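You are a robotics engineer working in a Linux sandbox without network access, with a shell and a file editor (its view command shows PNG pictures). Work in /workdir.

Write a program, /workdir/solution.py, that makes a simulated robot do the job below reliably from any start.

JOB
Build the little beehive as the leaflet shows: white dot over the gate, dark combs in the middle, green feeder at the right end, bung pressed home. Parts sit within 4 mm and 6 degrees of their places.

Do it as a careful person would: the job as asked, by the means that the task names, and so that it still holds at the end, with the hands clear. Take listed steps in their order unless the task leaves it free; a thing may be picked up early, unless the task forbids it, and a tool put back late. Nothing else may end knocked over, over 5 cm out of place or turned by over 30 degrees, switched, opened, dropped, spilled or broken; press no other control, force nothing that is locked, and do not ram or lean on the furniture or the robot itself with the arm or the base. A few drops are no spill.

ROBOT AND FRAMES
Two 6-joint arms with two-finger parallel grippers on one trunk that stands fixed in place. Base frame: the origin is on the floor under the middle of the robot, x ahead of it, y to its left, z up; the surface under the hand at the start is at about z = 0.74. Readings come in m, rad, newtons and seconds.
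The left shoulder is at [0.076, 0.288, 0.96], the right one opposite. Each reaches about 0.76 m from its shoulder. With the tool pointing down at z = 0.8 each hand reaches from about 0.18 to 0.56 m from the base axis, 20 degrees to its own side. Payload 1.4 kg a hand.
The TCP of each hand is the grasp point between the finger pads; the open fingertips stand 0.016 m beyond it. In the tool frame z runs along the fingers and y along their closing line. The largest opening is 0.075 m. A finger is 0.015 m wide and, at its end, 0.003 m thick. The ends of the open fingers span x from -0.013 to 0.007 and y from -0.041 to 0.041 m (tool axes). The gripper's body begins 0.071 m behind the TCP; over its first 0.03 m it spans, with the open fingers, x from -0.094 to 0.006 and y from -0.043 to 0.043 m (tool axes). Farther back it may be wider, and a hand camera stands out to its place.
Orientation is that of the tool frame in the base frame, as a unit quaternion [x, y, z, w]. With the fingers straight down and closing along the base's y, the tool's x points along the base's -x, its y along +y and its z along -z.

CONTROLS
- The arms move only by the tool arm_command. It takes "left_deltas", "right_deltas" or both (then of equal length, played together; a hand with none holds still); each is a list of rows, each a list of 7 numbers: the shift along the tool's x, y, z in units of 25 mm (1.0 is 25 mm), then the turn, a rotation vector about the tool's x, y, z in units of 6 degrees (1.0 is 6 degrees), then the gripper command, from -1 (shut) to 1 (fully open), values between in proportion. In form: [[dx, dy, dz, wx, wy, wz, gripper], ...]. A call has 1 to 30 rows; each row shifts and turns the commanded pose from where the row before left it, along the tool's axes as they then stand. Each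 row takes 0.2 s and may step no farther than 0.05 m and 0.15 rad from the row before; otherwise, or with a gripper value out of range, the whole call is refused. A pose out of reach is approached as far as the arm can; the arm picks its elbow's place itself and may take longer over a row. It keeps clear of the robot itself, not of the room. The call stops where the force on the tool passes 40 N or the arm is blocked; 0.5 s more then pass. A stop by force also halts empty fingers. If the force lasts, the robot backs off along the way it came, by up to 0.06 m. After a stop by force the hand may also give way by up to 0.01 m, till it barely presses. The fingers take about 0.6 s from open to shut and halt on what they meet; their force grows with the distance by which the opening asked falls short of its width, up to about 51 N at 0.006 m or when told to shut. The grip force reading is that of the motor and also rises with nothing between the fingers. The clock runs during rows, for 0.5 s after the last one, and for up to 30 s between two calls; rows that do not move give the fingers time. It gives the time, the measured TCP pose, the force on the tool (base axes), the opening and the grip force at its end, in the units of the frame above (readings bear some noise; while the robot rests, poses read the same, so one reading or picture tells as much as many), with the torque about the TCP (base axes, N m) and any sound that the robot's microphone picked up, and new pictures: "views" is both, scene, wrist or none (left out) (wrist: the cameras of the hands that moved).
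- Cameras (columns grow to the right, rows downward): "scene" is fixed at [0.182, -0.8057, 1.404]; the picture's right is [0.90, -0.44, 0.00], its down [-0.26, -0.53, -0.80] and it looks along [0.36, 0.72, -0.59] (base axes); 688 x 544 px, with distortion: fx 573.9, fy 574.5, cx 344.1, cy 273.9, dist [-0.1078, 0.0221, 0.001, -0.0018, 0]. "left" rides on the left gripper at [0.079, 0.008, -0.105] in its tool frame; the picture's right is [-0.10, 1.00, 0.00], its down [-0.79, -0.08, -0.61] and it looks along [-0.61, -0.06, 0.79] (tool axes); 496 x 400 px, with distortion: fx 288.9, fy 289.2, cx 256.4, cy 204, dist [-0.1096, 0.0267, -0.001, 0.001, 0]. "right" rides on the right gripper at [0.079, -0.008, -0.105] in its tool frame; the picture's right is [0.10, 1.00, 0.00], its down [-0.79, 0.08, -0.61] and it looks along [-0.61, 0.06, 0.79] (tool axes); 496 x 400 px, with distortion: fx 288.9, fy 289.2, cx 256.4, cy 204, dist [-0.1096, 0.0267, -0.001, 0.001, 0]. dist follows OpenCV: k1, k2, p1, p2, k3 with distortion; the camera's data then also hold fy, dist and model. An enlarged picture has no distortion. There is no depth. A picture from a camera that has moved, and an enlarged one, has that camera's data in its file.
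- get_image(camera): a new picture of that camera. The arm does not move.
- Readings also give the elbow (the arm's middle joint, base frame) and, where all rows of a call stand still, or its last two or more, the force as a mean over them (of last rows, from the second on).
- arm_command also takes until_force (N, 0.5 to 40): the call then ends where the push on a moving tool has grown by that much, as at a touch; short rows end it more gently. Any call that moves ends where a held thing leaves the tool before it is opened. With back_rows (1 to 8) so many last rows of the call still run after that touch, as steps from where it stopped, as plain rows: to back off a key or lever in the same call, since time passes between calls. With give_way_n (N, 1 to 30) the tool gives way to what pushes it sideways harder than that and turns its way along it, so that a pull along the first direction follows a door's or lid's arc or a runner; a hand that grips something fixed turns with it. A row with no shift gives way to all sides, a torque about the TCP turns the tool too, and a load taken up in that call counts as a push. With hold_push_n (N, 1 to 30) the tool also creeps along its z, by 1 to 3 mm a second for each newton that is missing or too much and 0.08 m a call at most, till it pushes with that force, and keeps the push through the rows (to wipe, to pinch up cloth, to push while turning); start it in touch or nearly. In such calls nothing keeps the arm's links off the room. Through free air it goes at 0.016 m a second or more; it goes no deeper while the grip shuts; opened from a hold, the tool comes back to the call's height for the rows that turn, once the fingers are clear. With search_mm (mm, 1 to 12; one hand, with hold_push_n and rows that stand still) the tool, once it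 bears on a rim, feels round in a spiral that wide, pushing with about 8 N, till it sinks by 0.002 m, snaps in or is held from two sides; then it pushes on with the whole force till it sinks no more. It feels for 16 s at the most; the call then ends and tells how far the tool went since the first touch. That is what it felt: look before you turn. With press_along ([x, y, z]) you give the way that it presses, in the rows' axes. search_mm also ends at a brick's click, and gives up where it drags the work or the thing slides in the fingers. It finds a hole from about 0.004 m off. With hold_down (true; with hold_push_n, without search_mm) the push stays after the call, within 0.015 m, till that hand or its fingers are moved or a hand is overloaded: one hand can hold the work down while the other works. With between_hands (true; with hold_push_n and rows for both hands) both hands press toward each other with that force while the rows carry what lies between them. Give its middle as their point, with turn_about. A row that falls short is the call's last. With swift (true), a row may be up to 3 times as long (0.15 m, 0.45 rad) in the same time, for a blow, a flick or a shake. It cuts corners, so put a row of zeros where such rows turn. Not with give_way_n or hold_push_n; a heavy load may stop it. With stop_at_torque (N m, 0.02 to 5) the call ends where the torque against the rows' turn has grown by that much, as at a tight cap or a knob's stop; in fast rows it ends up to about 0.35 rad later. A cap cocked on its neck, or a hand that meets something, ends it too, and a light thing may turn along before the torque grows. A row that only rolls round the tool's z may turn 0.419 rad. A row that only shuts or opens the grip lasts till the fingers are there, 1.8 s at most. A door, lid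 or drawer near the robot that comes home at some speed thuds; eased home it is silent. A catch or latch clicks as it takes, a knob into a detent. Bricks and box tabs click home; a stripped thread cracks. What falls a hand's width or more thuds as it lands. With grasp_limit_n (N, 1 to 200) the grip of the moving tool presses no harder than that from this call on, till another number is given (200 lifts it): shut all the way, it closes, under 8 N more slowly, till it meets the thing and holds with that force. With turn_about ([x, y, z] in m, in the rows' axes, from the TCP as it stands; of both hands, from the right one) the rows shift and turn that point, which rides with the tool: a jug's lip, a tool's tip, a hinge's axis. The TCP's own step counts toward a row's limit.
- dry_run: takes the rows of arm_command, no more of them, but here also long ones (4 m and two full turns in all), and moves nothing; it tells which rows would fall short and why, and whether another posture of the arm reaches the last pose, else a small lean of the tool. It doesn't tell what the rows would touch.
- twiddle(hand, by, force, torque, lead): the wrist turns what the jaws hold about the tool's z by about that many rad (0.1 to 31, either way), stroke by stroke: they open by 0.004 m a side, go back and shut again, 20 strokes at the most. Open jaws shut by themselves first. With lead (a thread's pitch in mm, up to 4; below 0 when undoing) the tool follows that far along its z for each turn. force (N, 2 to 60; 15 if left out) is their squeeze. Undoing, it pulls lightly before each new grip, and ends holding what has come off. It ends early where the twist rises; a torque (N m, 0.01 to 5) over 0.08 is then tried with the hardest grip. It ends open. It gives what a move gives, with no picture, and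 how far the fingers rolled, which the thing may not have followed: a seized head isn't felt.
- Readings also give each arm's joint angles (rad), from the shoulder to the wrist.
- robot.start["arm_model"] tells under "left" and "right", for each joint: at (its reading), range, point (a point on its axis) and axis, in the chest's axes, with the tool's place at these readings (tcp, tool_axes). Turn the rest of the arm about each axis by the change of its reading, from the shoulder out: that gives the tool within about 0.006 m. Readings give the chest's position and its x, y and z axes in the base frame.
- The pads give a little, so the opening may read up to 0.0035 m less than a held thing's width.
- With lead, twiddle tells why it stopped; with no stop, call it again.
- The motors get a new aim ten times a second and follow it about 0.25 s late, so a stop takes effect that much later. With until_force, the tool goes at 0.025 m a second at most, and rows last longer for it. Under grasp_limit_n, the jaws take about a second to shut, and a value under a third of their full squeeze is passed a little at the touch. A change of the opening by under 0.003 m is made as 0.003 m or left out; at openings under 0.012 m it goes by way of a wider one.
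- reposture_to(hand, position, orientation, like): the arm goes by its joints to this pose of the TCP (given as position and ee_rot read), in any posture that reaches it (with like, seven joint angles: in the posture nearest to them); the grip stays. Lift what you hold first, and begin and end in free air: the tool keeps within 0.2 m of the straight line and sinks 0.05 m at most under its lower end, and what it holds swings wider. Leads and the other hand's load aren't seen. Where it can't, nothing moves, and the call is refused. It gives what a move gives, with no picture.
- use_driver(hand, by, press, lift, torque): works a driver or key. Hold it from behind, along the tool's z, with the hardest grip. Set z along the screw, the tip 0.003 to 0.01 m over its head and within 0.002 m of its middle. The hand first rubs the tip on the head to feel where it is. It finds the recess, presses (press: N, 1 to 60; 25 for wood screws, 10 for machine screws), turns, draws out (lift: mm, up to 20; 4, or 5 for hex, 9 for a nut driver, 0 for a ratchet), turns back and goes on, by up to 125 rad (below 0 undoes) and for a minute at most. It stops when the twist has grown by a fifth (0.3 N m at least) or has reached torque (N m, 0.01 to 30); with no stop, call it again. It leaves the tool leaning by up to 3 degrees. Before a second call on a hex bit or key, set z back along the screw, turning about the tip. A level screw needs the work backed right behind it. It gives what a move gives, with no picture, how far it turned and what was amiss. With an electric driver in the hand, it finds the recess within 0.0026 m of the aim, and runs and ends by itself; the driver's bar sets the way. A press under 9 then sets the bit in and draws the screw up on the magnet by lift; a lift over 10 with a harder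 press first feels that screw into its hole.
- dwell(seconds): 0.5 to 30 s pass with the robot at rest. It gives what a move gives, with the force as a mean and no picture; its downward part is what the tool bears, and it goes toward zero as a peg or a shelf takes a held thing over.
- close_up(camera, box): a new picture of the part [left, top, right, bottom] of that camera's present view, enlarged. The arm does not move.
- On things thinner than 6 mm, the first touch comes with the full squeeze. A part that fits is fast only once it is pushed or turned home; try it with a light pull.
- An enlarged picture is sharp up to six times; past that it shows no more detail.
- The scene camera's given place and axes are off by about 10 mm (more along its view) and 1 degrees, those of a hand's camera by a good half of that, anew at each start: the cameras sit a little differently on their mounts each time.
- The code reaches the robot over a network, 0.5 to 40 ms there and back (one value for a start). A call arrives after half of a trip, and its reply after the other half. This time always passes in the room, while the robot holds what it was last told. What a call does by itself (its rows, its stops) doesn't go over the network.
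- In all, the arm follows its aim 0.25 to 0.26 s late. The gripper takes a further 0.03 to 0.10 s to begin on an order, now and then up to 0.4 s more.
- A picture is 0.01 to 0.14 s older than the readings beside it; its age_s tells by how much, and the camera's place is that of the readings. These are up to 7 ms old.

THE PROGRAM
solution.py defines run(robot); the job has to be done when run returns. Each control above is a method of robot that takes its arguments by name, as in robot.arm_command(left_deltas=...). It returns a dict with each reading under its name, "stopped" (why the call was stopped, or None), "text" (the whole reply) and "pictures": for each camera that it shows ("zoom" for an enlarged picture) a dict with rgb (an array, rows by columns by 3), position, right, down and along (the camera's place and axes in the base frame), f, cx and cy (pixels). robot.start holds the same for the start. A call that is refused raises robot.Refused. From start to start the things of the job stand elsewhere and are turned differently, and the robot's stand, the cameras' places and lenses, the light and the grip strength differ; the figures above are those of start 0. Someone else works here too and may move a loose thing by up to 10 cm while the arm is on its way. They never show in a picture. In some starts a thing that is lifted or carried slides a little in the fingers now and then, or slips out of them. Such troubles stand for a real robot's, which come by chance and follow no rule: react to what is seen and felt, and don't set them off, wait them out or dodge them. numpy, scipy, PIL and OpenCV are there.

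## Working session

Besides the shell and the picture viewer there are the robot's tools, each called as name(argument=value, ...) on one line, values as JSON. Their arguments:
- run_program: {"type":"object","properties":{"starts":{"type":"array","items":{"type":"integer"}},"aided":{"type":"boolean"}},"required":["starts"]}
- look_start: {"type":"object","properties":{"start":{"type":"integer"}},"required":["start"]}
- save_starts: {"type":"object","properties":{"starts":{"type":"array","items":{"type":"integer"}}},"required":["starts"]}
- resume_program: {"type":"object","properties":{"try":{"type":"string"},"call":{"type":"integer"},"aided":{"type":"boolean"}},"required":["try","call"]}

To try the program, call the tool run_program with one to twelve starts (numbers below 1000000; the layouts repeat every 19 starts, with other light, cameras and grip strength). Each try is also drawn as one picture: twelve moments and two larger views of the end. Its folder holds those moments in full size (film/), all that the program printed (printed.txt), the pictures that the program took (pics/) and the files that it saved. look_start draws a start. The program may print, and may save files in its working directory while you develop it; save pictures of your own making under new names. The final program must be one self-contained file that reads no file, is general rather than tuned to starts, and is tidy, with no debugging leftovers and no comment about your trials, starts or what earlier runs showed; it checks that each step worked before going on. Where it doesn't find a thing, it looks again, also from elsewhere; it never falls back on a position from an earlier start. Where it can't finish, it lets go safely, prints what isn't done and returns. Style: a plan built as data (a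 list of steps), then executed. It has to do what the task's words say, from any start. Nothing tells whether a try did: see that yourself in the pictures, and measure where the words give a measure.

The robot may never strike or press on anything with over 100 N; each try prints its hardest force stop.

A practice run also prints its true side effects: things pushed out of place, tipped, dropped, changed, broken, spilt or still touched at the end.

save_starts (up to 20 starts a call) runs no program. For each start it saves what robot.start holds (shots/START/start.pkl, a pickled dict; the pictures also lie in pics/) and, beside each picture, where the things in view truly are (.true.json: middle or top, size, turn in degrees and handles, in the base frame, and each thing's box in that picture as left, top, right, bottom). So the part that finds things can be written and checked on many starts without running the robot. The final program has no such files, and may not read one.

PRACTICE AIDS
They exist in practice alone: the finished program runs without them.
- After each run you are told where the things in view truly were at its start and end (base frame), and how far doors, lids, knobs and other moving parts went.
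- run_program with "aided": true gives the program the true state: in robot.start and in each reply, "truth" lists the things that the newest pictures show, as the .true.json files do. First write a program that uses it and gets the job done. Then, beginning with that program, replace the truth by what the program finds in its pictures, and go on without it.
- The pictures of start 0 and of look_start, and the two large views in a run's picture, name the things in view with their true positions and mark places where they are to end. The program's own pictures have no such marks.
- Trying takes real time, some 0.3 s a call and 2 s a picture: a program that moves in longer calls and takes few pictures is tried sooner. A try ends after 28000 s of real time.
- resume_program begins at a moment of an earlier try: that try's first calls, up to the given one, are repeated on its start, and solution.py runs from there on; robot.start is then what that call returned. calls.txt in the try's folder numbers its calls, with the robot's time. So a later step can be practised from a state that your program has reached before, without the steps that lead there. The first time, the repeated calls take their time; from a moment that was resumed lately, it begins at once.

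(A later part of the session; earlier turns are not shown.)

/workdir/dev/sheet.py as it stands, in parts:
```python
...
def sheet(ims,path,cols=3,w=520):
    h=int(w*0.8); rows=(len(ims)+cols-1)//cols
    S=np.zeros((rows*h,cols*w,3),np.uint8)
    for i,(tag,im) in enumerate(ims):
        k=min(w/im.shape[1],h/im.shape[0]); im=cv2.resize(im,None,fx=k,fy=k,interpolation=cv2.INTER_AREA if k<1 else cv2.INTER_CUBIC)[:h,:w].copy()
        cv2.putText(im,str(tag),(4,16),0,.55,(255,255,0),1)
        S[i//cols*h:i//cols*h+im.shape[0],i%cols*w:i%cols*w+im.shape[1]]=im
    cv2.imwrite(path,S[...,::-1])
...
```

```bash
cd /workdir/dev; cat s4_arm.py lab.py; cat ../solution.py
```

```text
from s3_see import *  #dev
import itertools

# ---------------------------------------------------------------- arms

OPEN = 0.075
CHOICES = np.array(list(itertools.product((0.0, 1.0), repeat=6)))
LANDING = np.array([0.0010, 0.0025, 0.0025, 0.0022, 0.002, 0.002])


def read_pose(reading, side):
    return pose(reading[side + "_position"], Rotation.from_quat(reading[side + "_ee_rot"]).as_matrix())


def camera_pose(picture):
    axes = np.c_[picture["right"], picture["down"], picture["along"]]
    return pose(picture["position"], Rotation.from_matrix(axes).as_matrix())


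def miss_of(T, goal):
    """The shift and turn, in the room's axes, that would take a pose to the goal."""
    return np.r_[goal[:3, 3] - T[:3, 3], rotvec(goal[:3, :3] @ T[:3, :3].T)]


class Arm(Body):
    """A hand at its true pose. It learns how far its readings are off, and how its joints trail their aim."""

    def __init__(self, side, robot, belief, on_reply):
        super().__init__(side, palm_shape())
        self.side, self.robot, self.belief, self.on_reply = side, robot, belief, on_reply
        self.error = np.zeros(18)  # joint offsets; shift and tilt of the shoulder; a passing error of the hand
        self.camera = Body(side + " camera", None, inv(read_pose(robot.start, side))
                           @ camera_pose(robot.start["pictures"][side]), self)
        self.fingers = [Body("finger", finger_shape(sign), None, self) for sign in (-1, 1)]
        self.limbs = [Body("limb", link_shape(length, half)) for length, half in LIMBS]
        self.q, self.held = joints_of(side, robot.start[side + "_joint angles"]), None
        usual = ik(side, pose(shoulder(side) + [0.35, 0, -0.1], tool_axes(0)))[0]
        mix = np.eye(18)
        mix[6:9, :6] = -jacobian(side, usual)[:3]
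        sigma = np.r_[0.008, 0.012, 0.012, 0.055, 0.035, 0.05, [0.004] * 3, [0.007] * 3, [0.001] * 3, [0.003] * 3]
        belief.reset(self, mix @ np.diag(sigma ** 2) @ mix.T)
        belief.reset(self.camera, spread(4.5, 0.45))
        self.read(robot.start)
        self.aim, self.opening = self.q.copy(), self.gap
        self.bias = np.array([0.0, 0.0, -0.007, 0.0, 0.0, 0.0])
        self.slack = np.array([0.005, 0.017, 0.017, 0.013, 0.010, 0.010])
        self.sense = np.zeros(6)

    def base(self):
        at = pose(shoulder(self.side))
        return at @ nudge(self.error[6:12]) @ inv(at)

    def pose_at(self, q):
        return self.base() @ fk(self.side, q + self.error[:6]) @ nudge(self.error[12:])

    def joints_for(self, T):
        return ik(self.side, inv(self.base()) @ T @ inv(nudge(self.error[12:])), self.error[:6])

    def joints_at(self, q):
        """Points on the joints from the shoulder to the wrist."""
        return apply(self.base(), chain(self.side, q + self.error[:6])[1][..., 1:5, :])

    def link(self):
        turn = np.kron(np.eye(2), self.local[:3, :3].T)
        return np.hstack([turn @ jacobian(self.side, self.q + self.error[:6]),
                          adjoint(inv(self.local) @ pose(shoulder(self.side))), np.eye(6)])

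    def correct(self, change, found):
        self.error = self.error + change
        if found is not None:
            self.error[12:] = 0
            self.error[12:] = twist(self.pose_at(self.q), found)
        self.local = self.pose_at(self.q)

    def read(self, reading):
        side, before = self.side, self.q
        q = joints_of(side, reading[side + "_joint angles"])
        weight = np.array([7.0, 7, 7, 1, 1, 1])
        J, miss = jacobian(side, q) * weight[:, None], miss_of(fk(side, q), read_pose(reading, side)) * weight
        self.q = q + np.linalg.solve(J.T @ J + np.eye(6), J.T @ miss)
        self.gap = reading[side + "_finger_gap"]
        self.force = np.array(reading.get(side + "_mean force", reading[side + "_wrist_force"]))
        moved = np.linalg.norm(self.q - before)
        if moved > 0.002:
            keep = math.exp(-moved / 0.6)
            self.error[12:] *= keep
            self.unsettle((1 - keep ** 2) * spread(1.0, 0.2) + spread(0.2, 0.04), keep)
        self.local = self.pose_at(self.q)
        for finger, sign in zip(self.fingers, (-1, 1)):
            finger.local = pose((0, sign * self.gap / 2, 0))
        points, across = self.joints_at(self.q), rz(self.q[0])[:, 1]
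        for limb, a, b in zip(self.limbs, points, points[1:]):
            limb.local = pose(a, np.c_[np.cross(across, unit(b - a)), across, unit(b - a)])

    def unsettle(self, cov, keep=1.0):
        """Adds to the doubt about where the hand is just now."""
        full = np.zeros((18, 18))
        full[12:, 12:] = cov
        self.belief.fade(self, np.r_[np.ones(12), np.full(6, keep)], full)

    def send(self, aims, **options):
        """Plays joint aims as rows; returns why the robot stopped, if it did."""
        rows, before = [], fk(self.side, self.aim)
        for aim in aims:
            after = fk(self.side, aim)
            length, angle = gap(before, after)
            parts = int(max(length / 0.048, angle / 0.145)) + 1
            stops = [blend(before, after, k / parts) for k in range(parts + 1)]
            for a, b in zip(stops, stops[1:]):
                d = twist(a, b)
                rows.append([*(d[:3] / 0.025), *(d[3:] / math.radians(6)), np.clip(2 * self.opening / OPEN - 1, -1, 1)])
            before = after
        self.aim = np.array(aims[-1])
        for first in range(0, len(rows), 30):
            reply = self.robot.arm_command(**{self.side + "_deltas": np.array(rows[first:first + 30]).tolist()}, **options)
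            self.on_reply(reply)
            if reply["stopped"]:
                self.aim, self.sense = self.q + self.bias, np.zeros(6)
                return reply["stopped"]
        return None

    def follow(self, path, learn=True, rest=1, **options):
        """Goes through joint readings, one a row, aiming ahead of each joint by its friction."""
        start, last, aims = self.q, self.q, []
        for q in path:
            self.sense = np.clip(self.sense + (q - last) / 0.002, -1, 1)
            aims.append(self.led(q))
            last = q
        stopped = self.send(aims + aims[-1:] * rest, **options)
        if learn and not stopped:
            self.learn((np.abs(self.sense) > 0.9) & (np.abs(path - start).max(0) > 0.004))
        return stopped

    def led(self, q):
        return np.clip(q + self.bias + self.sense * self.slack, LOW + 0.012, HIGH - 0.012)

    def learn(self, moved):
        surprise = np.clip(self.aim - self.led(self.q), -0.03, 0.03) * moved
        self.bias = self.bias + 0.45 * surprise
        self.slack = np.clip(self.slack + 0.35 * surprise * self.sense, 0.003, 0.04)

    def settle(self, goal, within, offset=np.eye(4), tries=8):
        """Brings a pose that rides on the hand to the goal, moving no more joints than is worth it."""
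        for _ in range(tries):
            T = self.T @ offset
            miss = miss_of(T, goal) / within
            if np.abs(miss).max() < 1:
                return True
            J = jacobian(self.side, self.q + self.error[:6])
            J[:3] += np.cross(J[3:].T, T[:3, 3] - self.T[:3, 3]).T
            A = (J / within[:, None]) * CHOICES[:, None]
            steps = np.linalg.solve(A.transpose(0, 2, 1) @ A + 100 * np.eye(6), (miss @ A)[..., None])
            cost = ((miss - (A @ steps)[..., 0]) ** 2).sum(1) + ((A * LANDING) ** 2).sum((1, 2)) + 0.02 * CHOICES.sum(1)
            best = 1 + cost[1:].argmin()
            start, step, moving = self.q, np.clip(steps[best, :, 0], -0.1, 0.1), CHOICES[best] > 0
            self.sense = np.where(moving, np.sign(step), self.sense)
            aim = np.where(moving, self.led(start + step), self.aim)
            if self.send([(aim + self.aim) / 2, aim, aim]):
                return False
            self.learn(moving)
        return np.abs(miss_of(self.T @ offset, goal) / within).max() < 1

    def grip(self, opening, force=200):
        self.opening = opening
        return self.send([self.aim] * 2, grasp_limit_n=force)
# development harness
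from s4_arm import *
import pickle
np.set_printoptions(precision=2,suppress=True,linewidth=200)
MM=np.array([1e3,1e3,1e3,57.3,57.3,57.3])
class Rig:
    def __init__(s,robot):
        s.robot=robot; s.belief=Belief(); s.log=[]; s.f=open('log.txt','w')
        s.arms={h:Arm(h,robot,s.belief,s.on_reply) for h in SIDE}; s.r=robot.start
    def on_reply(s,r):
        s.r=r
        for a in s.arms.values(): a.read(r)
        s.log.append(dict(kind='move',r={k:v for k,v in r.items() if k not in('pictures','text')},aim={h:a.aim.copy() for h,a in s.arms.items()},q={h:a.q.copy() for h,a in s.arms.items()}))
    def say(s,*a): print(*a,file=s.f,flush=True)
    def goj(s,h,q,step=.03):
        a=s.arms[h]; t=np.linspace(0,1,60); Ts=fk(h,a.q+t[:,None]*(q-a.q))
        L=max(np.linalg.norm(np.diff(Ts[:,:3,3],axis=0),axis=1).sum()/step,np.abs(q-a.q).max()/(step*3.5))
        n=int(L*1.3)+2; u=(np.arange(n)+1)/n; u=.5*u+.5*(u*u*(3-2*u))
        return a.follow(a.q+u[:,None]*(q-a.q))
    def go(s,h,T,step=.03):
        q,m=s.arms[h].joints_for(T)
        if m<0: s.say('unreachable',m,q); return 'unreachable'
        return s.goj(h,q,step)
    def line(s,h,T,step=.01,**k):
        a=s.arms[h]; d,an=gap(a.T,T); n=int(max(d/step,an/step/3))+1
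        return a.follow(a.joints_for(np.array([blend(a.T,T,(i+1)/n) for i in range(n)]))[0],**k)
    def shot(s,cam,box=None,tag=''):
        r=s.robot.get_image(camera=cam) if box is None else s.robot.close_up(camera=cam,box=[int(b) for b in box])
        p=list(r['pictures'].values())[0]
        s.log.append(dict(kind='pic',cam=cam,pic=p,tag=tag,r={k:v for k,v in s.r.items() if k not in('pictures','text')},truth=r.get('truth')))
        return p
    def save(s): pickle.dump(s.log,open('log.pkl','wb'))

from dv import SH,overlay,sheet
class Lab(Rig):
    def __init__(s,robot):
        super().__init__(robot); s.n=0
        s.scene=Body('scene',None,camera_pose(robot.start['pictures']['scene'])); s.belief.reset(s.scene,spread((10,10,18),1.2))
        s.sv=View(robot.start['pictures']['scene'],s.scene)
        s.table=Body('table',Shape([block((250,1100),(-700,800),(700,740),TABLE)],.05),np.eye(4)); s.parts=[]
        for t in robot.start['truth']:
            if t['name'] in SH:
                b=Body(t['name'],SH[t['name']],flat(*t['centre'][:2],t['foot_top_z'][0],math.radians(t['yaw']))); s.parts.append(b)
                s.belief.reset(b,spread((.6,.6,.3),(.05,.05,.4)))
        for h,a in s.arms.items():
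            F=s.belief.fit([View(robot.start['pictures'][h],a.camera)],a.fingers,a.fingers+[a]); s.belief.absorb(F)
        s.fit([s.sv],s.parts,'start scene')
        for h,a in s.arms.items(): s.fit([View(robot.start['pictures'][h],a.camera)],s.parts,'start '+h)
    def part(s,name,k=0): return sorted([p for p in s.parts if name in p.name],key=lambda p:p.T[1,3])[k]
    def bodies(s): return s.parts+[s.table]+[b for a in s.arms.values() for b in [a]+a.fingers+a.limbs]
    def fit(s,views,shown,tag,ok=.4):
        before={h:a.T for h,a in s.arms.items()}
        F=s.belief.fit(views,shown,s.bodies()); q=F.quality()
        for v in views: cv2.imwrite(f'o{s.n:03d}.jpg',overlay(v,F.edges)[...,::-1]); s.n+=1
        if q[0]>ok: s.belief.absorb(F)
        else: F.undo()
        s.say(f'fit o{s.n-1}',tag,np.round(q,2),[(b.name[-6:],round(float(F.quality(b)[0]),2)) for b in shown if F.quality(b)[1]>8 and len(shown)<4],*[f'{h} {miss_of(before[h],a.T)*MM}' for h,a in s.arms.items() if gap(before[h],a.T)[0]>3e-4])
        return F
    def view(s,cam,around=None,tag=''):
        if cam!='scene': return View(s.shot(cam,tag=tag),s.arms[cam].camera)
        if around is None: return View(s.shot(cam,tag=tag),s.scene)
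        uv=s.sv.project(around)[0]; c=(uv.max(0)+uv.min(0))/2; e=np.maximum(((uv.max(0)-uv.min(0))/2+8),[58,45]); e=np.maximum(e,e[::-1]*[1.27,1/1.27])
        e=np.minimum(e,s.sv.size/2); c=np.clip(c,e,s.sv.size-e)
        return View(s.shot(cam,np.r_[c-e,c+e],tag),s.scene)
    def look(s,h,shown,tag,scene=None):
        v=[s.view(h,tag=tag)]
        if scene is not None: v.append(s.view('scene',apply(scene.T,scene.shape.corners),tag))
        return s.fit(v,shown,tag)
    def truth(s,name):
        return [(t['centre'],t['yaw'],t['tilt']) for l in s.log[::-1] if l['kind']=='pic' for t in l['truth'] or [] if name==t['name']][:1]
    def pick(s,h,p,G,opening=.05,lift=.06,force=200):
        a=s.arms[h]; W=np.array([1,1,1.5,1,1,1])/MM
        a.opening=opening
        T=p.T@G; s.go(h,shifted(T,[0,0,.13])); s.look(h,s.parts,'far'); s.line(h,shifted(p.T@G,[0,0,.035]),.02); s.look(h,s.parts,'near')
        a.settle(shifted(p.T@G,[0,0,.035]),2*W,tries=3); s.line(h,p.T@G); ok=a.settle(p.T@G,W,tries=5); s.say('at grasp',p.name,ok,miss_of(a.T,p.T@G)*MM)
        s.look(h,[p],'grasp'); s.say('   after look',miss_of(a.T,p.T@G)*MM)
        s.say('   grip',a.grip(0,force),a.gap,s.r[h+'_gripper_force'],miss_of(a.T,p.T@G)*MM,'F',a.force)
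        p.attach(a); s.belief.reset(p,spread(3,4)); a.unsettle(spread(2,.6)); T0=a.T; L0=p.local; b0=a.bias.copy()
        s.say('   lift',s.line(h,shifted(T0,[0,0,lift])),miss_of(a.T,shifted(T0,[0,0,lift]))*MM,'F',a.force,s.r[h+'_torque'])
        ok=a.settle(shifted(T0,[0,0,lift]),2*W,tries=5); s.say('   settled',ok,'bias',(a.bias-b0)*1e3,'F',a.force,s.r[h+'_torque'])
        s.look(h,s.parts,'held',p); s.say('   slip',twist(L0,p.local)*MM,'gap',a.gap,'est',apply(p.T,p.shape.centre)*1e3,math.degrees(yaw_of(p.T)),math.degrees(tilt_of(p.T)),'truth',s.truth(p.name))
        return T0
    def drop(s,h,p,T0,opening=.05):
        a=s.arms[h]; W=np.array([1,1,1.5,1,1,1])/MM
        s.line(h,shifted(T0,[0,0,.008])); a.settle(shifted(T0,[0,0,.008]),W,tries=4); s.line(h,shifted(T0,[0,0,-.002]),.004); a.grip(opening); p.attach(None); s.belief.reset(p,spread(4,3))
        s.line(h,shifted(a.T,[0,0,.12]),.02); s.look(h,s.parts,'left')
import sys; sys.path.insert(0,'/workdir/dev')
from lab import *
d=math.radians
def G(p,head,lean): return pose(np.array(p)/1000,tool_axes(d(head),d(lean)))
def run(robot):
  R=Lab(robot)
  try:
    for h in SIDE: R.go(h,pose(shoulder(h)+[.25,.08*SIDE[h],.05],tool_axes(0,d(20))))
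    p=R.part('floor'); T0=R.pick('left',p,G((-34,-68,35),90,30),.04,.03); R.drop('left',p,pose(T0[:3,3]+[0.0,-.075,0],rz(d(0))@T0[:3,:3]),.04)
    p=R.part('gate',0) if R.part('gate',0).name=='entrance gate' else R.part('gate',1)
    T0=R.pick('left',p,G((0,0,32),0,30),.04,.07); R.drop('left',p,T0,.03)
    p=R.part('crown'); T0=R.pick('left',p,G((0,0,26),90,25),.075,.12); R.drop('left',p,T0,.075)
    p=R.part('box'); T0=R.pick('left',p,G((0,66,100),180,50),.05,.05); R.drop('left',p,T0)
    R.go('left',pose(shoulder('left')+[.3,-.12,.02],tool_axes(d(-60),d(50))))
    for n,k in (('comb',1),('foundation',2),('feeder',0)):
        p=R.part(n,k); T0=R.pick('right',p,G((0,0,96),90,40),.034,.11); R.view('left',tag='side'); R.drop('right',p,T0,.03)
    p=R.part('roof'); T0=R.pick('right',p,G((-30,0,83),0,40),.05,.12); R.view('left',tag='side'); R.drop('right',p,T0)
    p=R.part('bung'); hd=35-math.degrees(yaw_of(p.T)); T0=R.pick('right',p,G((0,0,29),hd+25,15),.07,.15); R.view('left',tag='side'); R.drop('right',p,T0,.06)
  finally: R.save()
```

```bash
cd /workdir; ls runs/009_start9 | head -100; cat runs/009_start9/log.txt | cut -c1-260; cat dev/dv.py dev/sheet.py; cat lay.py
```

```text
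calls.txt
film
film.png
log.pkl
log.txt
o000.jpg
o001.jpg
o002.jpg
o003.jpg
o004.jpg
o005.jpg
o006.jpg
o007.jpg
o008.jpg
o009.jpg
o010.jpg
o011.jpg
o012.jpg
o013.jpg
o014.jpg
o015.jpg
o016.jpg
o017.jpg
o018.jpg
o019.jpg
o020.jpg
o021.jpg
o022.jpg
o023.jpg
o024.jpg
o025.jpg
o026.jpg
o027.jpg
o028.jpg
o029.jpg
o030.jpg
o031.jpg
o032.jpg
o033.jpg
o034.jpg
o035.jpg
o036.jpg
o037.jpg
o038.jpg
o039.jpg
o040.jpg
o041.jpg
o042.jpg
o043.jpg
o044.jpg
o045.jpg
o046.jpg
o047.jpg
o048.jpg
o049.jpg
o050.jpg
o051.jpg
o052.jpg
o053.jpg
o054.jpg
o055.jpg
o056.jpg
pics
printed.txt
solution.py
fit o0 start scene [  0.9 337. ] []
fit o1 start left [  0.89 324.  ] [] left [ 0.85  3.49  2.53  0.89  0.99 -1.04]
fit o2 start right [  0.77 524.  ] [] left [-0.2   0.17 -0.3  -0.01 -0.05  0.  ] right [ 2.55 -5.12  0.67 -2.1   0.77  1.52]
fit o3 far [  0.99 138.  ] [] left [-2.46  2.   -1.33  0.22  0.47 -0.12]
fit o4 near [  0.98 189.  ] [] left [ 1.35  0.42 -0.1  -0.01  0.29  0.04]
at grasp hive floor False [-1.15  0.81 -1.39 -0.11  0.39 -0.08]
fit o5 grasp [  0.92 153.  ] [(' floor', 0.92)] left [ 1.5  -0.72  0.6  -0.06 -0.12  0.09]
   after look [-2.64  1.53 -1.99 -0.05  0.51 -0.19]
   grip None 0.0198 52.1 [-2.18  0.5  -2.1  -0.31  0.4  -0.52] F [-0.44  0.25  3.66]
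   lift None [11.66 -4.71 15.35 -1.06 -2.8  -0.71] F [ 0.6  0.6 -5.9] [-0.17, -0.11, 0.07]
   settled True bias [  0.   -25.71  -4.8  -50.74   0.    -6.2 ] F [ 3.3 -1.2 -6.4] [0.18, 0.38, -0.06]
fit o7 held [  0.93 509.  ] [] left [-2.33  0.72 -2.96  0.04  0.68 -0.16]
   slip [ 0.11 -0.17 -0.67 -0.65  0.39  0.09] gap 0.0198 est [534.22 100.5  782.66] -85.27173434684671 1.4064203689323338 truth [([0.534, 0.1, 0.782], -85.0, 1)]
fit o8 left [  0.98 137.  ] [] left [-0.28  0.82 -0.11  0.29  0.17 -0.17]
fit o9 far [  0.55 261.  ] [] left [-1.74 -1.28  0.82  0.25 -0.82  0.09]
fit o10 near [  0.84 238.  ] [] left [ 0.31  0.41  0.95 -0.18  0.12 -0.01]
at grasp entrance gate True [-0.91  0.67  0.27  0.31  0.24 -0.09]
fit o11 grasp [ 0.74 25.  ] [('e gate', 0.74)] left [ 0.86  0.09 -0.09 -0.01  0.    0.  ]
   after look [-1.77  0.57  0.36  0.32  0.23 -0.11]
   grip None 0.0072 51.9 [-2.25  0.39  0.53  0.32  0.36 -0.09] F [-1.1  -0.28  1.72]
   lift None [ 0.02  0.06 -0.44 -0.2  -0.2   0.04] F [ 0.5 -0.6 -1.6] [-0.06, -0.03, 0.02]
   settled True bias [ 0.   -0.92  3.04 -3.92  0.    0.  ] F [ 0.5 -0.6 -1.6] [-0.06, -0.03, 0.02]
fit o13 held [  0.78 469.  ] [] left [-0.48  0.9   0.76 -0.29  0.26  0.  ]
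   slip [ 0.05  2.38 -0.32  0.39 -0.11 -0.84] gap 0.0072 est [379.46 165.21 835.93] -90.11361814476525 0.2081199345725727 truth [([0.38, 0.165, 0.835], -90.0, 1)]
fit o14 left [  0.52 232.  ] [] left [-1.29 -0.67  0.24  0.02 -0.19 -0.06]
fit o15 far [  0.85 228.  ] [] left [ 1.81 -2.09 -0.93 -0.83 -0.15 -0.34]
fit o16 near [  0.92 155.  ] [] left [ 0.65  0.98  0.07 -0.24 -0.02  0.23]
at grasp crown board False [ 2.69  1.43 -0.78  0.21 -0.32 -0.07]
fit o17 grasp [  0.99 115.  ] [(' board', 0.99)] left [ 0.17  0.64  0.86  0.07 -0.03  0.1 ]
   after look [ 2.53  0.77 -1.65  0.14 -0.29 -0.2 ]
   grip None 0.0513 51.7 [-6.95 -0.59 -2.11 -0.16  2.04  0.21] F [-5.79 -0.29 16.21]
   lift None [ 0.44  1.12  5.57 -0.16 -0.12  0.81] F [-0.3 -0.9 -3.8] [0.08, -0.04, 0.03]
   settled True bias [ 0.28 -4.32 -5.49  8.41  0.    0.51] F [ 0.7  0.9 -3. ] [0.04, 0.0, -0.05]
fit o19 held [  0.88 447.  ] [] left [-0.41  0.2  -0.68 -0.02  0.18 -0.19]
   slip [-0.56  4.09  0.36 -0.09  0.05 -0.17] gap 0.0513 est [366.36 380.47 872.  ] -87.9919463876405 0.5866780086288929 truth [([0.367, 0.379, 0.871], -88.0, 1)]
fit o20 left [  0.87 207.  ] [] left [ 1.05  1.06  0.3  -0.14 -0.07  0.11]
unreachable -0.034031752033012695 [ 0.17  1.18  0.23  0.91 -0.4  -0.37]
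fit o21 far [  0.87 206.  ] [] left [-0.72 -0.43 -0.37  0.01  0.07  0.01]
fit o22 near [  0.75 132.  ] [] left [-0.49 -1.15 -4.13 -0.33  0.21 -0.19]
at grasp hive box True [-0.18 -0.13  0.1  -0.14  0.03 -0.28]
fit o23 grasp [ 0.06 11.  ] [('ve box', 0.06)]
   after look [-0.18 -0.13  0.1  -0.14  0.03 -0.28]
   grip None 0.0137 51.8 [-1.73 -0.95 -2.23 -0.24  0.43 -0.43] F [-5.33 -0.68  1.37]
   lift None [14.46  4.25 36.49  1.76 -4.64 -0.55] F [-2.4  0.4 -6.5] [-0.1, -0.26, 0.0]
   settled True bias [  0.   -22.31 -16.9  -24.03  -6.77  12.06] F [ 2.   0.7 -6.8] [-0.22, -0.22, 0.02]
fit o25 held [  0.95 370.  ] [] left [-1.11  0.49 -4.83 -0.31  0.07  0.14]
   slip [ 0.47 -0.31  0.99 -0.22 -0.04  0.08] gap 0.0137 est [638.9  506.49 839.53] -139.85999633781256 0.8524558085611795 truth [([0.639, 0.505, 0.839], -140.0, 1)]
fit o26 left [ 0.17 75.  ] []
fit o27 far [  0.4 320. ] [] right [-2.01 -1.92 -1.89  0.09  0.32  0.27]
fit o28 near [  0.25 462.  ] []
at grasp comb frame True [-0.46  0.13 -0.79  0.04  0.02  0.17]
fit o29 grasp [ 0.21 58.  ] [(' frame', 0.07)]
   after look [-0.46  0.13 -0.79  0.04  0.02  0.17]
   grip None 0.0171 52.0 [-1.66  2.8  -1.11  0.45  0.61  1.42] F [ 0.23 -0.9   2.6 ]
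   lift None [-2.   -2.15 -1.13  0.07  0.27 -0.04] F [-0.1 -0.5 -3. ] [0.06, 0.0, 0.07]
   settled True bias [ 0.48 -3.12  3.89  1.3   0.    0.  ] F [ 0.7  0.  -2.3] [0.04, -0.06, 0.0]
fit o31 held [  0.36 373.  ] []
   slip [0. 0. 0. 0. 0. 0.] gap 0.0171 est [ 377.96 -141.22  908.89] -85.99070678941099 0.3205237609430721 truth [([0.385, -0.186, 0.797], -89.0, 0)]
fit o32 left [  0.84 132.  ] [] right [-0.1  -0.97 -1.92 -0.05  0.03 -0.11]
fit o33 far [  0.48 344.  ] [] right [-0.56  0.56 -2.48 -0.17 -0.34 -0.15]
fit o34 near [  0.27 359.  ] []
at grasp foundation frame False [-5.39 -3.52 -5.13 -0.44  0.84  0.25]
fit o35 grasp [ 0.29 49.  ] [(' frame', 0.01)]
   after look [-5.39 -3.52 -5.13 -0.44  0.84  0.25]
   grip None 0.0 38.1 [-3.12  6.81  0.41  1.88  0.28  1.14] F [ 0.35 -0.28  9.27]
   lift None [19.49  2.19  7.6   0.87 -3.23 -0.56] F [ 0.7 -0.6 -2.5] [0.0, -0.02, 0.02]
   settled True bias [-11.11   7.   -11.43 -17.54 -10.46  -7.72] F [-0.6  1.1 -1.7] [0.02, -0.01, -0.05]
fit o37 held [  0.39 306.  ] []
   slip [0. 0. 0. 0. 0. 0.] gap 0.0 est [374.58 -98.37 909.49] -85.50805366831702 0.808874284289735 truth [([0.386, -0.144, 0.849], -90.0, 40)]
fit o38 left [  0.43 353.  ] [] right [ 0.18 -0.94 -2.01  0.05 -0.21 -0.05]
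fit o39 far [  0.3 419. ] []
fit o40 near [  0.22 429.  ] []
at grasp frame feeder True [-0.21 -0.44  0.15 -0.38 -0.26  0.88]
fit o41 grasp [ 0.06 59.  ] [('feeder', 0.03)]
   after look [-0.21 -0.44  0.15 -0.38 -0.26  0.88]
   grip None 0.0194 52.0 [-1.29  0.4  -0.35 -0.61  0.08  2.1 ] F [ 2.85  1.4  -0.04]
   lift None [ 8.73 -0.61 -3.3  -0.15  0.02  0.17] F [ 0.5 -0.8 -3. ] [0.02, -0.02, 0.03]
   settled True bias [ -6.56  27.07  -5.64 -17.96   0.    -0.17] F [-3.2 -1.9 -1.8] [0.03, 0.1, 0.01]
fit o43 held [  0.27 370.  ] []
   slip [0. 0. 0. 0. 0. 0.] gap 0.019 est [ 379.63 -180.39  909.68] -86.14075332142193 0.8299131986915661 truth [([0.401, -0.224, 0.797], -92.0, 0)]
fit o44 left [  0.22 529.  ] []
fit o45 far [  0.22 127.  ] []
fit o46 near [  0.3 134. ] []
at grasp hive roof False [ -3.31 -48.59 -26.05 -11.55   4.23 -11.47]
fit o47 grasp [  0.02 102.  ] [('e roof', 0.01)]
   after look [ -3.31 -48.59 -26.05 -11.55   4.23 -11.47]
   grip None 0.008 51.8 [ -1.11 -57.54 -29.9  -13.79   4.04 -12.37] F [-2.7   0.47  2.54]
   lift None [20.32  1.33 -0.16 -0.07 -1.01 -0.03] F [-0.4  0.4 -3.7] [0.05, -0.05, 0.0]
   settled True bias [  0.    25.68 -67.86  22.32  -2.85   0.  ] F [-6.   0.5 -1.2] [0.0, 0.08, -0.05]
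fit o49 held [  0.16 289.  ] []
   slip [0. 0. 0. 0. 0. 0.] gap 0.008 est [ 653.61 -266.53  901.88] 7.211794503531611 0.898074254923265 truth [([0.75, -0.38, 0.785], 5.0, 0)]
fit o50 left [ 0.08 42.  ] []
fit o51 far [  0.55 175.  ] [] right [-0.51  2.79 -2.2  -0.26 -0.11 -0.11]
fit o52 near [  0.37 179.  ] []
at grasp cork bung False [-0.36 10.7   5.88  5.26  3.95 -0.62]
fit o53 grasp [ 0.02 24.  ] [('k bung', 0.02)]
   after look [-0.36 10.7   5.88  5.26  3.95 -0.62]
   grip None 0.0 39.9 [-0.05  9.77  7.03  4.91  4.03 -0.52] F [ 2.09  2.3  -0.85]
   lift None [30.34 -2.33 28.46  1.88  0.39  0.1 ] F [ 0.4 -0.4 -2.3] [0.08, -0.03, 0.04]
   settled False bias [-30.42  13.98 -81.    78.56 -40.92 -27.45] F [-3.9 -4.  -0.5] [0.03, -0.04, -0.04]
fit o55 held [  0.47 274.  ] [] right [-1.44  0.31  1.41 -0.17  0.2  -0.08]
   slip [ 0.05  0.21  0.31 -0.24 -0.26  0.01] gap 0.0 est [356.49  29.38 887.69] -30.444517130189478 1.5237566651941612 truth [([0.321, 0.078, 0.755], -21.0, 0)]
fit o56 left [  0.52 210.  ] [] right [-0.64 -1.07 -0.83 -0.25  0.15 -0.36]
# offline helpers
from old_see import *
import pickle, json, sys
from sheet import sheet
from xlib import CAMR,CAMP,meas
np.set_printoptions(precision=2,suppress=True,linewidth=170)
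SH={'hive floor':floor_shape(),'hive box':box_shape(),'crown board':crown_shape(),'hive roof':roof_shape(),'cork bung':bung_shape(),'entrance gate':gate_shape(),'gate block':holder_shape(),'frame rack':rack_shape(),
 'foundation frame':frame_shape(PINE,WAX,1),'comb frame':frame_shape(DARK,DARK,10),'frame feeder':frame_shape(GREEN,GREEN,11)}
FING=[finger_shape(-1),finger_shape(1)]; PALM=palm_shape()
def campose(p):
    R=np.c_[p['right'],p['down'],p['along']]; u,_,v=np.linalg.svd(R); return pose(p['position'],u@v)
def truebodies(truth):
    return [Body(t['name'],SH[t['name']],flat(*t['centre'][:2],t['foot_top_z'][0],math.radians(t['yaw']))) for t in truth if t['name'] in SH]
def handbodies(h,r):
    hand=Body(h,PALM,meas(r,h)); g=r[h+'_finger_gap']
    f=[Body('f',FING[k],pose((0,s*g/2,0)),hand) for k,s in enumerate((-1,1))]
    return hand,f,Body('cam',None,pose(CAMP[h],CAMR[h]),hand)
def overlay(v,E,k=2,sig=1.5,rad=11):
    im=cv2.resize(v.rgb,None,fx=k,fy=k,interpolation=cv2.INTER_CUBIC)
    for e in E:
        if e.view is not v: continue
        uv=v.project(apply(e.body.T,e.points))[0]
        w=e.pull(sig)[1] if hasattr(e,'score') else np.ones(e.count)
        for (u,vv),ww in zip(uv,w): cv2.circle(im,(int(((u+.5)*k-.5)*8),int(((vv+.5)*k-.5)*8)),rad,(0,220,0) if ww>.5 else (255,0,255),-1,cv2.LINE_AA,3)
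    return im
def load(run): return [l for l in pickle.load(open(f'/workdir/runs/{run}/log.pkl','rb')) if l['kind']=='pic']
def start(s):
    st=pickle.load(open(f'/workdir/shots/{s}/start.pkl','rb')); d={}
    for c in ['scene','left','right']:
        for t in json.load(open(f'/workdir/shots/{s}/pics/000_{c}.true.json'))['things']: d[t['name'],tuple(t['centre'])]=t
    return st,list(d.values())
def coarse(fit,cam,span):
    v=fit.views[0]; fit.collect(span,10)
    g=np.arange(-span,span+1,2.); D=np.stack(np.meshgrid(g,g),-1).reshape(-1,2)
    sc=sum((e.score[None]*np.exp(-.5*((e.place[None]-(D@e.normal.T)[:,:,None])/3)**2)).max(2).sum(1) for e in fit.edges)
    d=D[np.argmax(sc)]/v.f; C=v.camera.T; C2=pose(C[:3,3],C[:3,:3]@rot([d[1],-d[0],0]))
    cam.T=C2@inv(C)@cam.T
import pickle,sys,cv2,numpy as np
def sheet(ims,path,cols=3,w=520):
    h=int(w*0.8); rows=(len(ims)+cols-1)//cols
    S=np.zeros((rows*h,cols*w,3),np.uint8)
    for i,(tag,im) in enumerate(ims):
        k=min(w/im.shape[1],h/im.shape[0]); im=cv2.resize(im,None,fx=k,fy=k,interpolation=cv2.INTER_AREA if k<1 else cv2.INTER_CUBIC)[:h,:w].copy()
        cv2.putText(im,str(tag),(4,16),0,.55,(255,255,0),1)
        S[i//cols*h:i//cols*h+im.shape[0],i%cols*w:i%cols*w+im.shape[1]]=im
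    cv2.imwrite(path,S[...,::-1])
if __name__=='__main__':
    L=[l for l in pickle.load(open(sys.argv[1]+'/log.pkl','rb')) if l['kind']=='pic']
    idx=eval(sys.argv[2]); 
    sheet([(f"{i} {L[i]['cam']} {L[i]['tag']}",L[i]['pic']['rgb']) for i in idx if i<len(L)],'/tmp/s.png',int(sys.argv[3]) if len(sys.argv)>3 else 3,int(sys.argv[4]) if len(sys.argv)>4 else 520)
    print(len(L))
import json,glob,pickle
import numpy as np
from PIL import Image
for s in range(19):
    d={}
    allt=[]
    for c in ['scene','left','right']:
        for t in json.load(open(f'shots/{s}/pics/000_{c}.true.json'))['things']:
            key=(t['name'],tuple(t['centre']))
            d[key]=t
    st=pickle.load(open(f'shots/{s}/start.pkl','rb'))
    print('---',s, st['left_position'], st['right_position'], st['chest position'], np.round(st['pictures']['scene']['position'],3))
    fr=[]
    for (n,c),t in sorted(d.items()):
        if 'frame' in n and 'rack' not in n:
            fr.append((c[1],n[:2] if 'feeder' not in n else 'FE'))
            continue
        print('   %-14s'%n,c,t['yaw'], t['size'] if s<2 else '', end=';')
    print('\n  ',[f[1] for f in sorted(fr)])
ims=[Image.open(f'shots/{s}/pics/000_scene.png').resize((458,362)) for s in range(19)]
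for k in range(2):
    W=Image.new('RGB',(458*4,362*3))
    for i,im in enumerate(ims[k*12:k*12+12]): W.paste(im,((i%4)*458,(i//4)*362))
    W.save(f'/tmp/all{k}.png')
```

View /workdir/runs/009_start9/film.png

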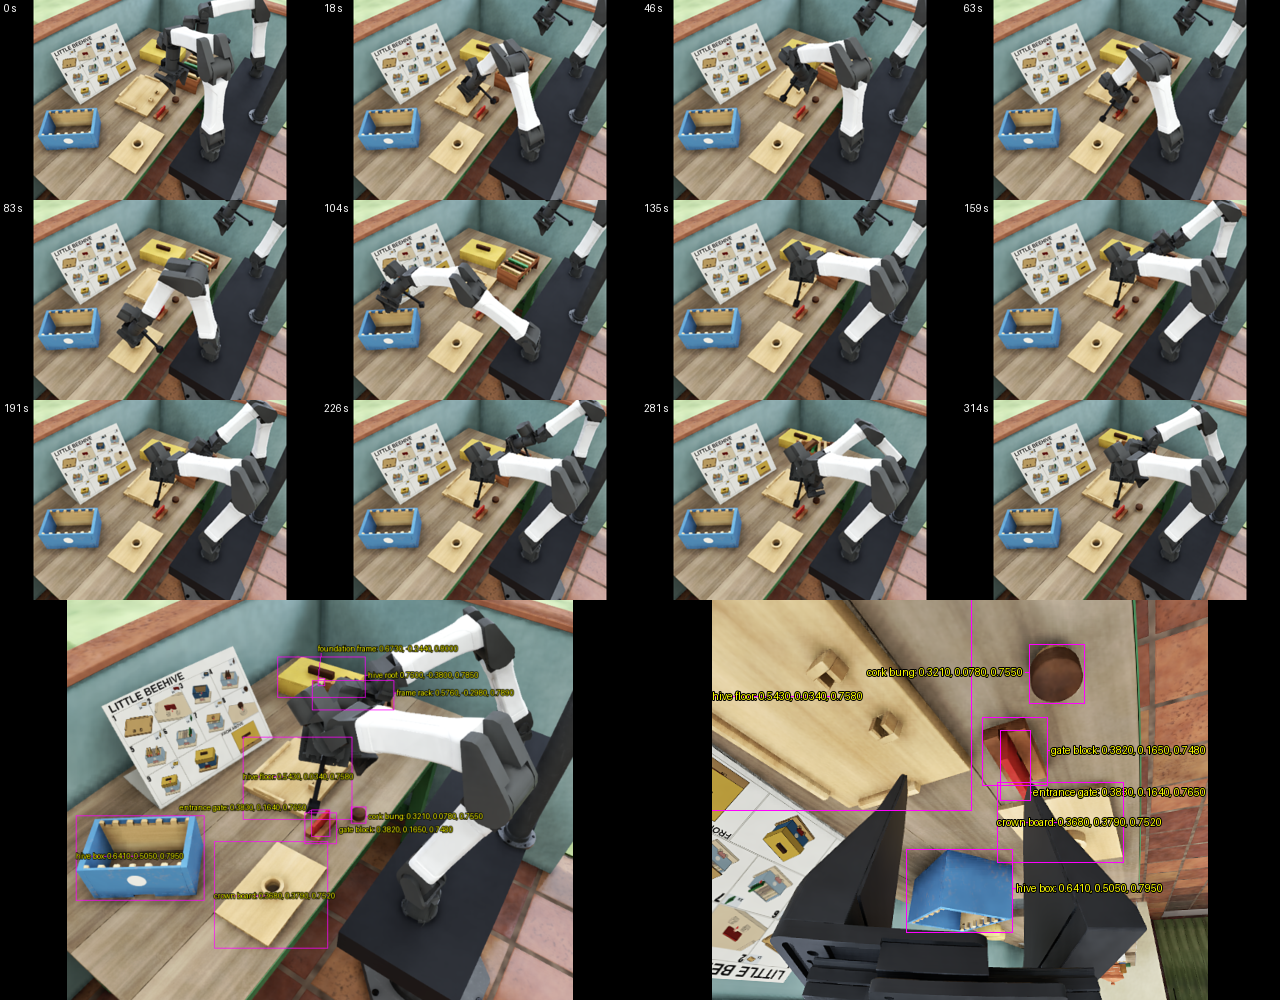

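```bash
cd /workdir/dev; cat > /tmp/sh.py <<'E'
import sys,cv2
sys.path.insert(0,'/workdir/dev')
from sheet import sheet
run=sys.argv[1]; idx=eval(sys.argv[2]); cols=int(sys.argv[3]) if len(sys.argv)>3 else 3; w=int(sys.argv[4]) if len(sys.argv)>4 else 520
import glob
run=glob.glob(f'/workdir/runs/{run}*')[0]
sheet([(i,cv2.imread(f'{run}/o{i:03d}.jpg')[...,::-1]) for i in idx if glob.glob(f'{run}/o{i:03d}.jpg')],'/tmp/s.png',cols,w)
E
cp /tmp/sh.py /workdir/dev/sh.py; python3 sh.py 009 "[2,27,28,29,30,32,33,34,35]"
```

```text
(no output)
```

View /tmp/s.png

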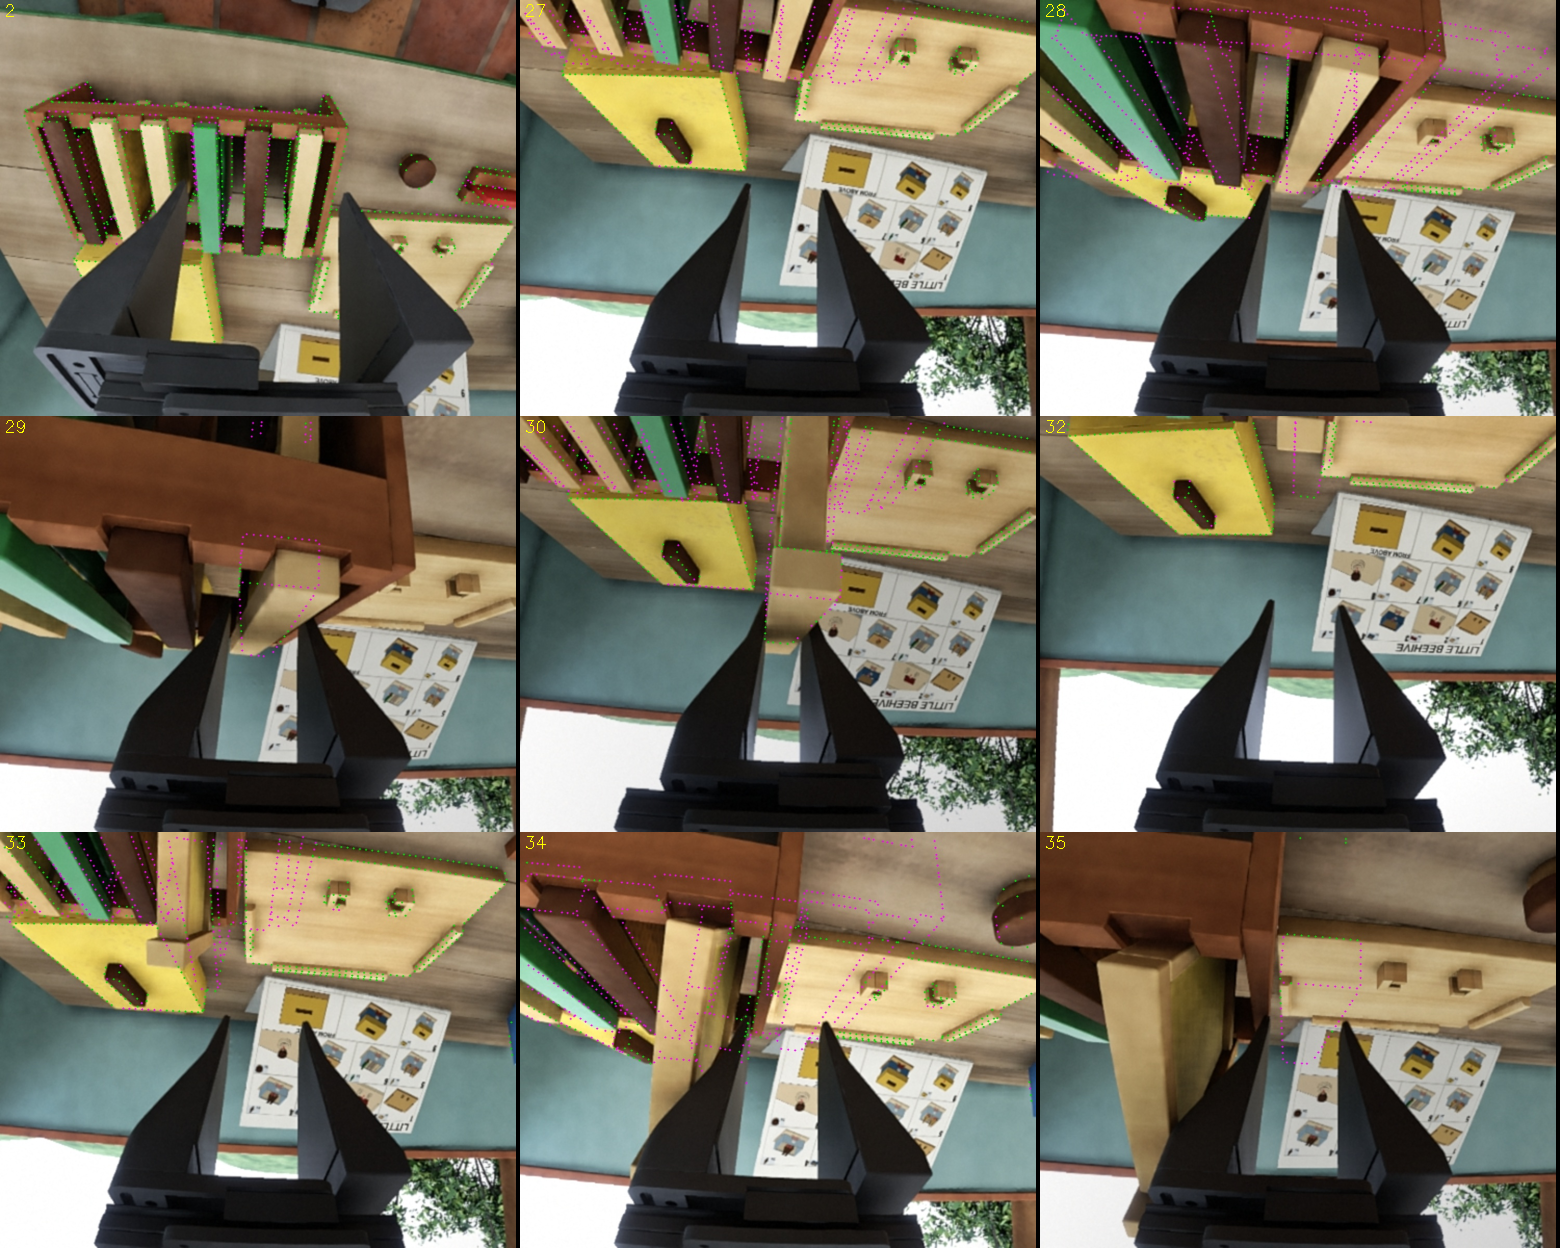

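```bash
cd /workdir/dev; python3 sh.py 009 "[5,6,7,11,12,13,17,18,19,22,24,25]"
```

```text
(no output)
```

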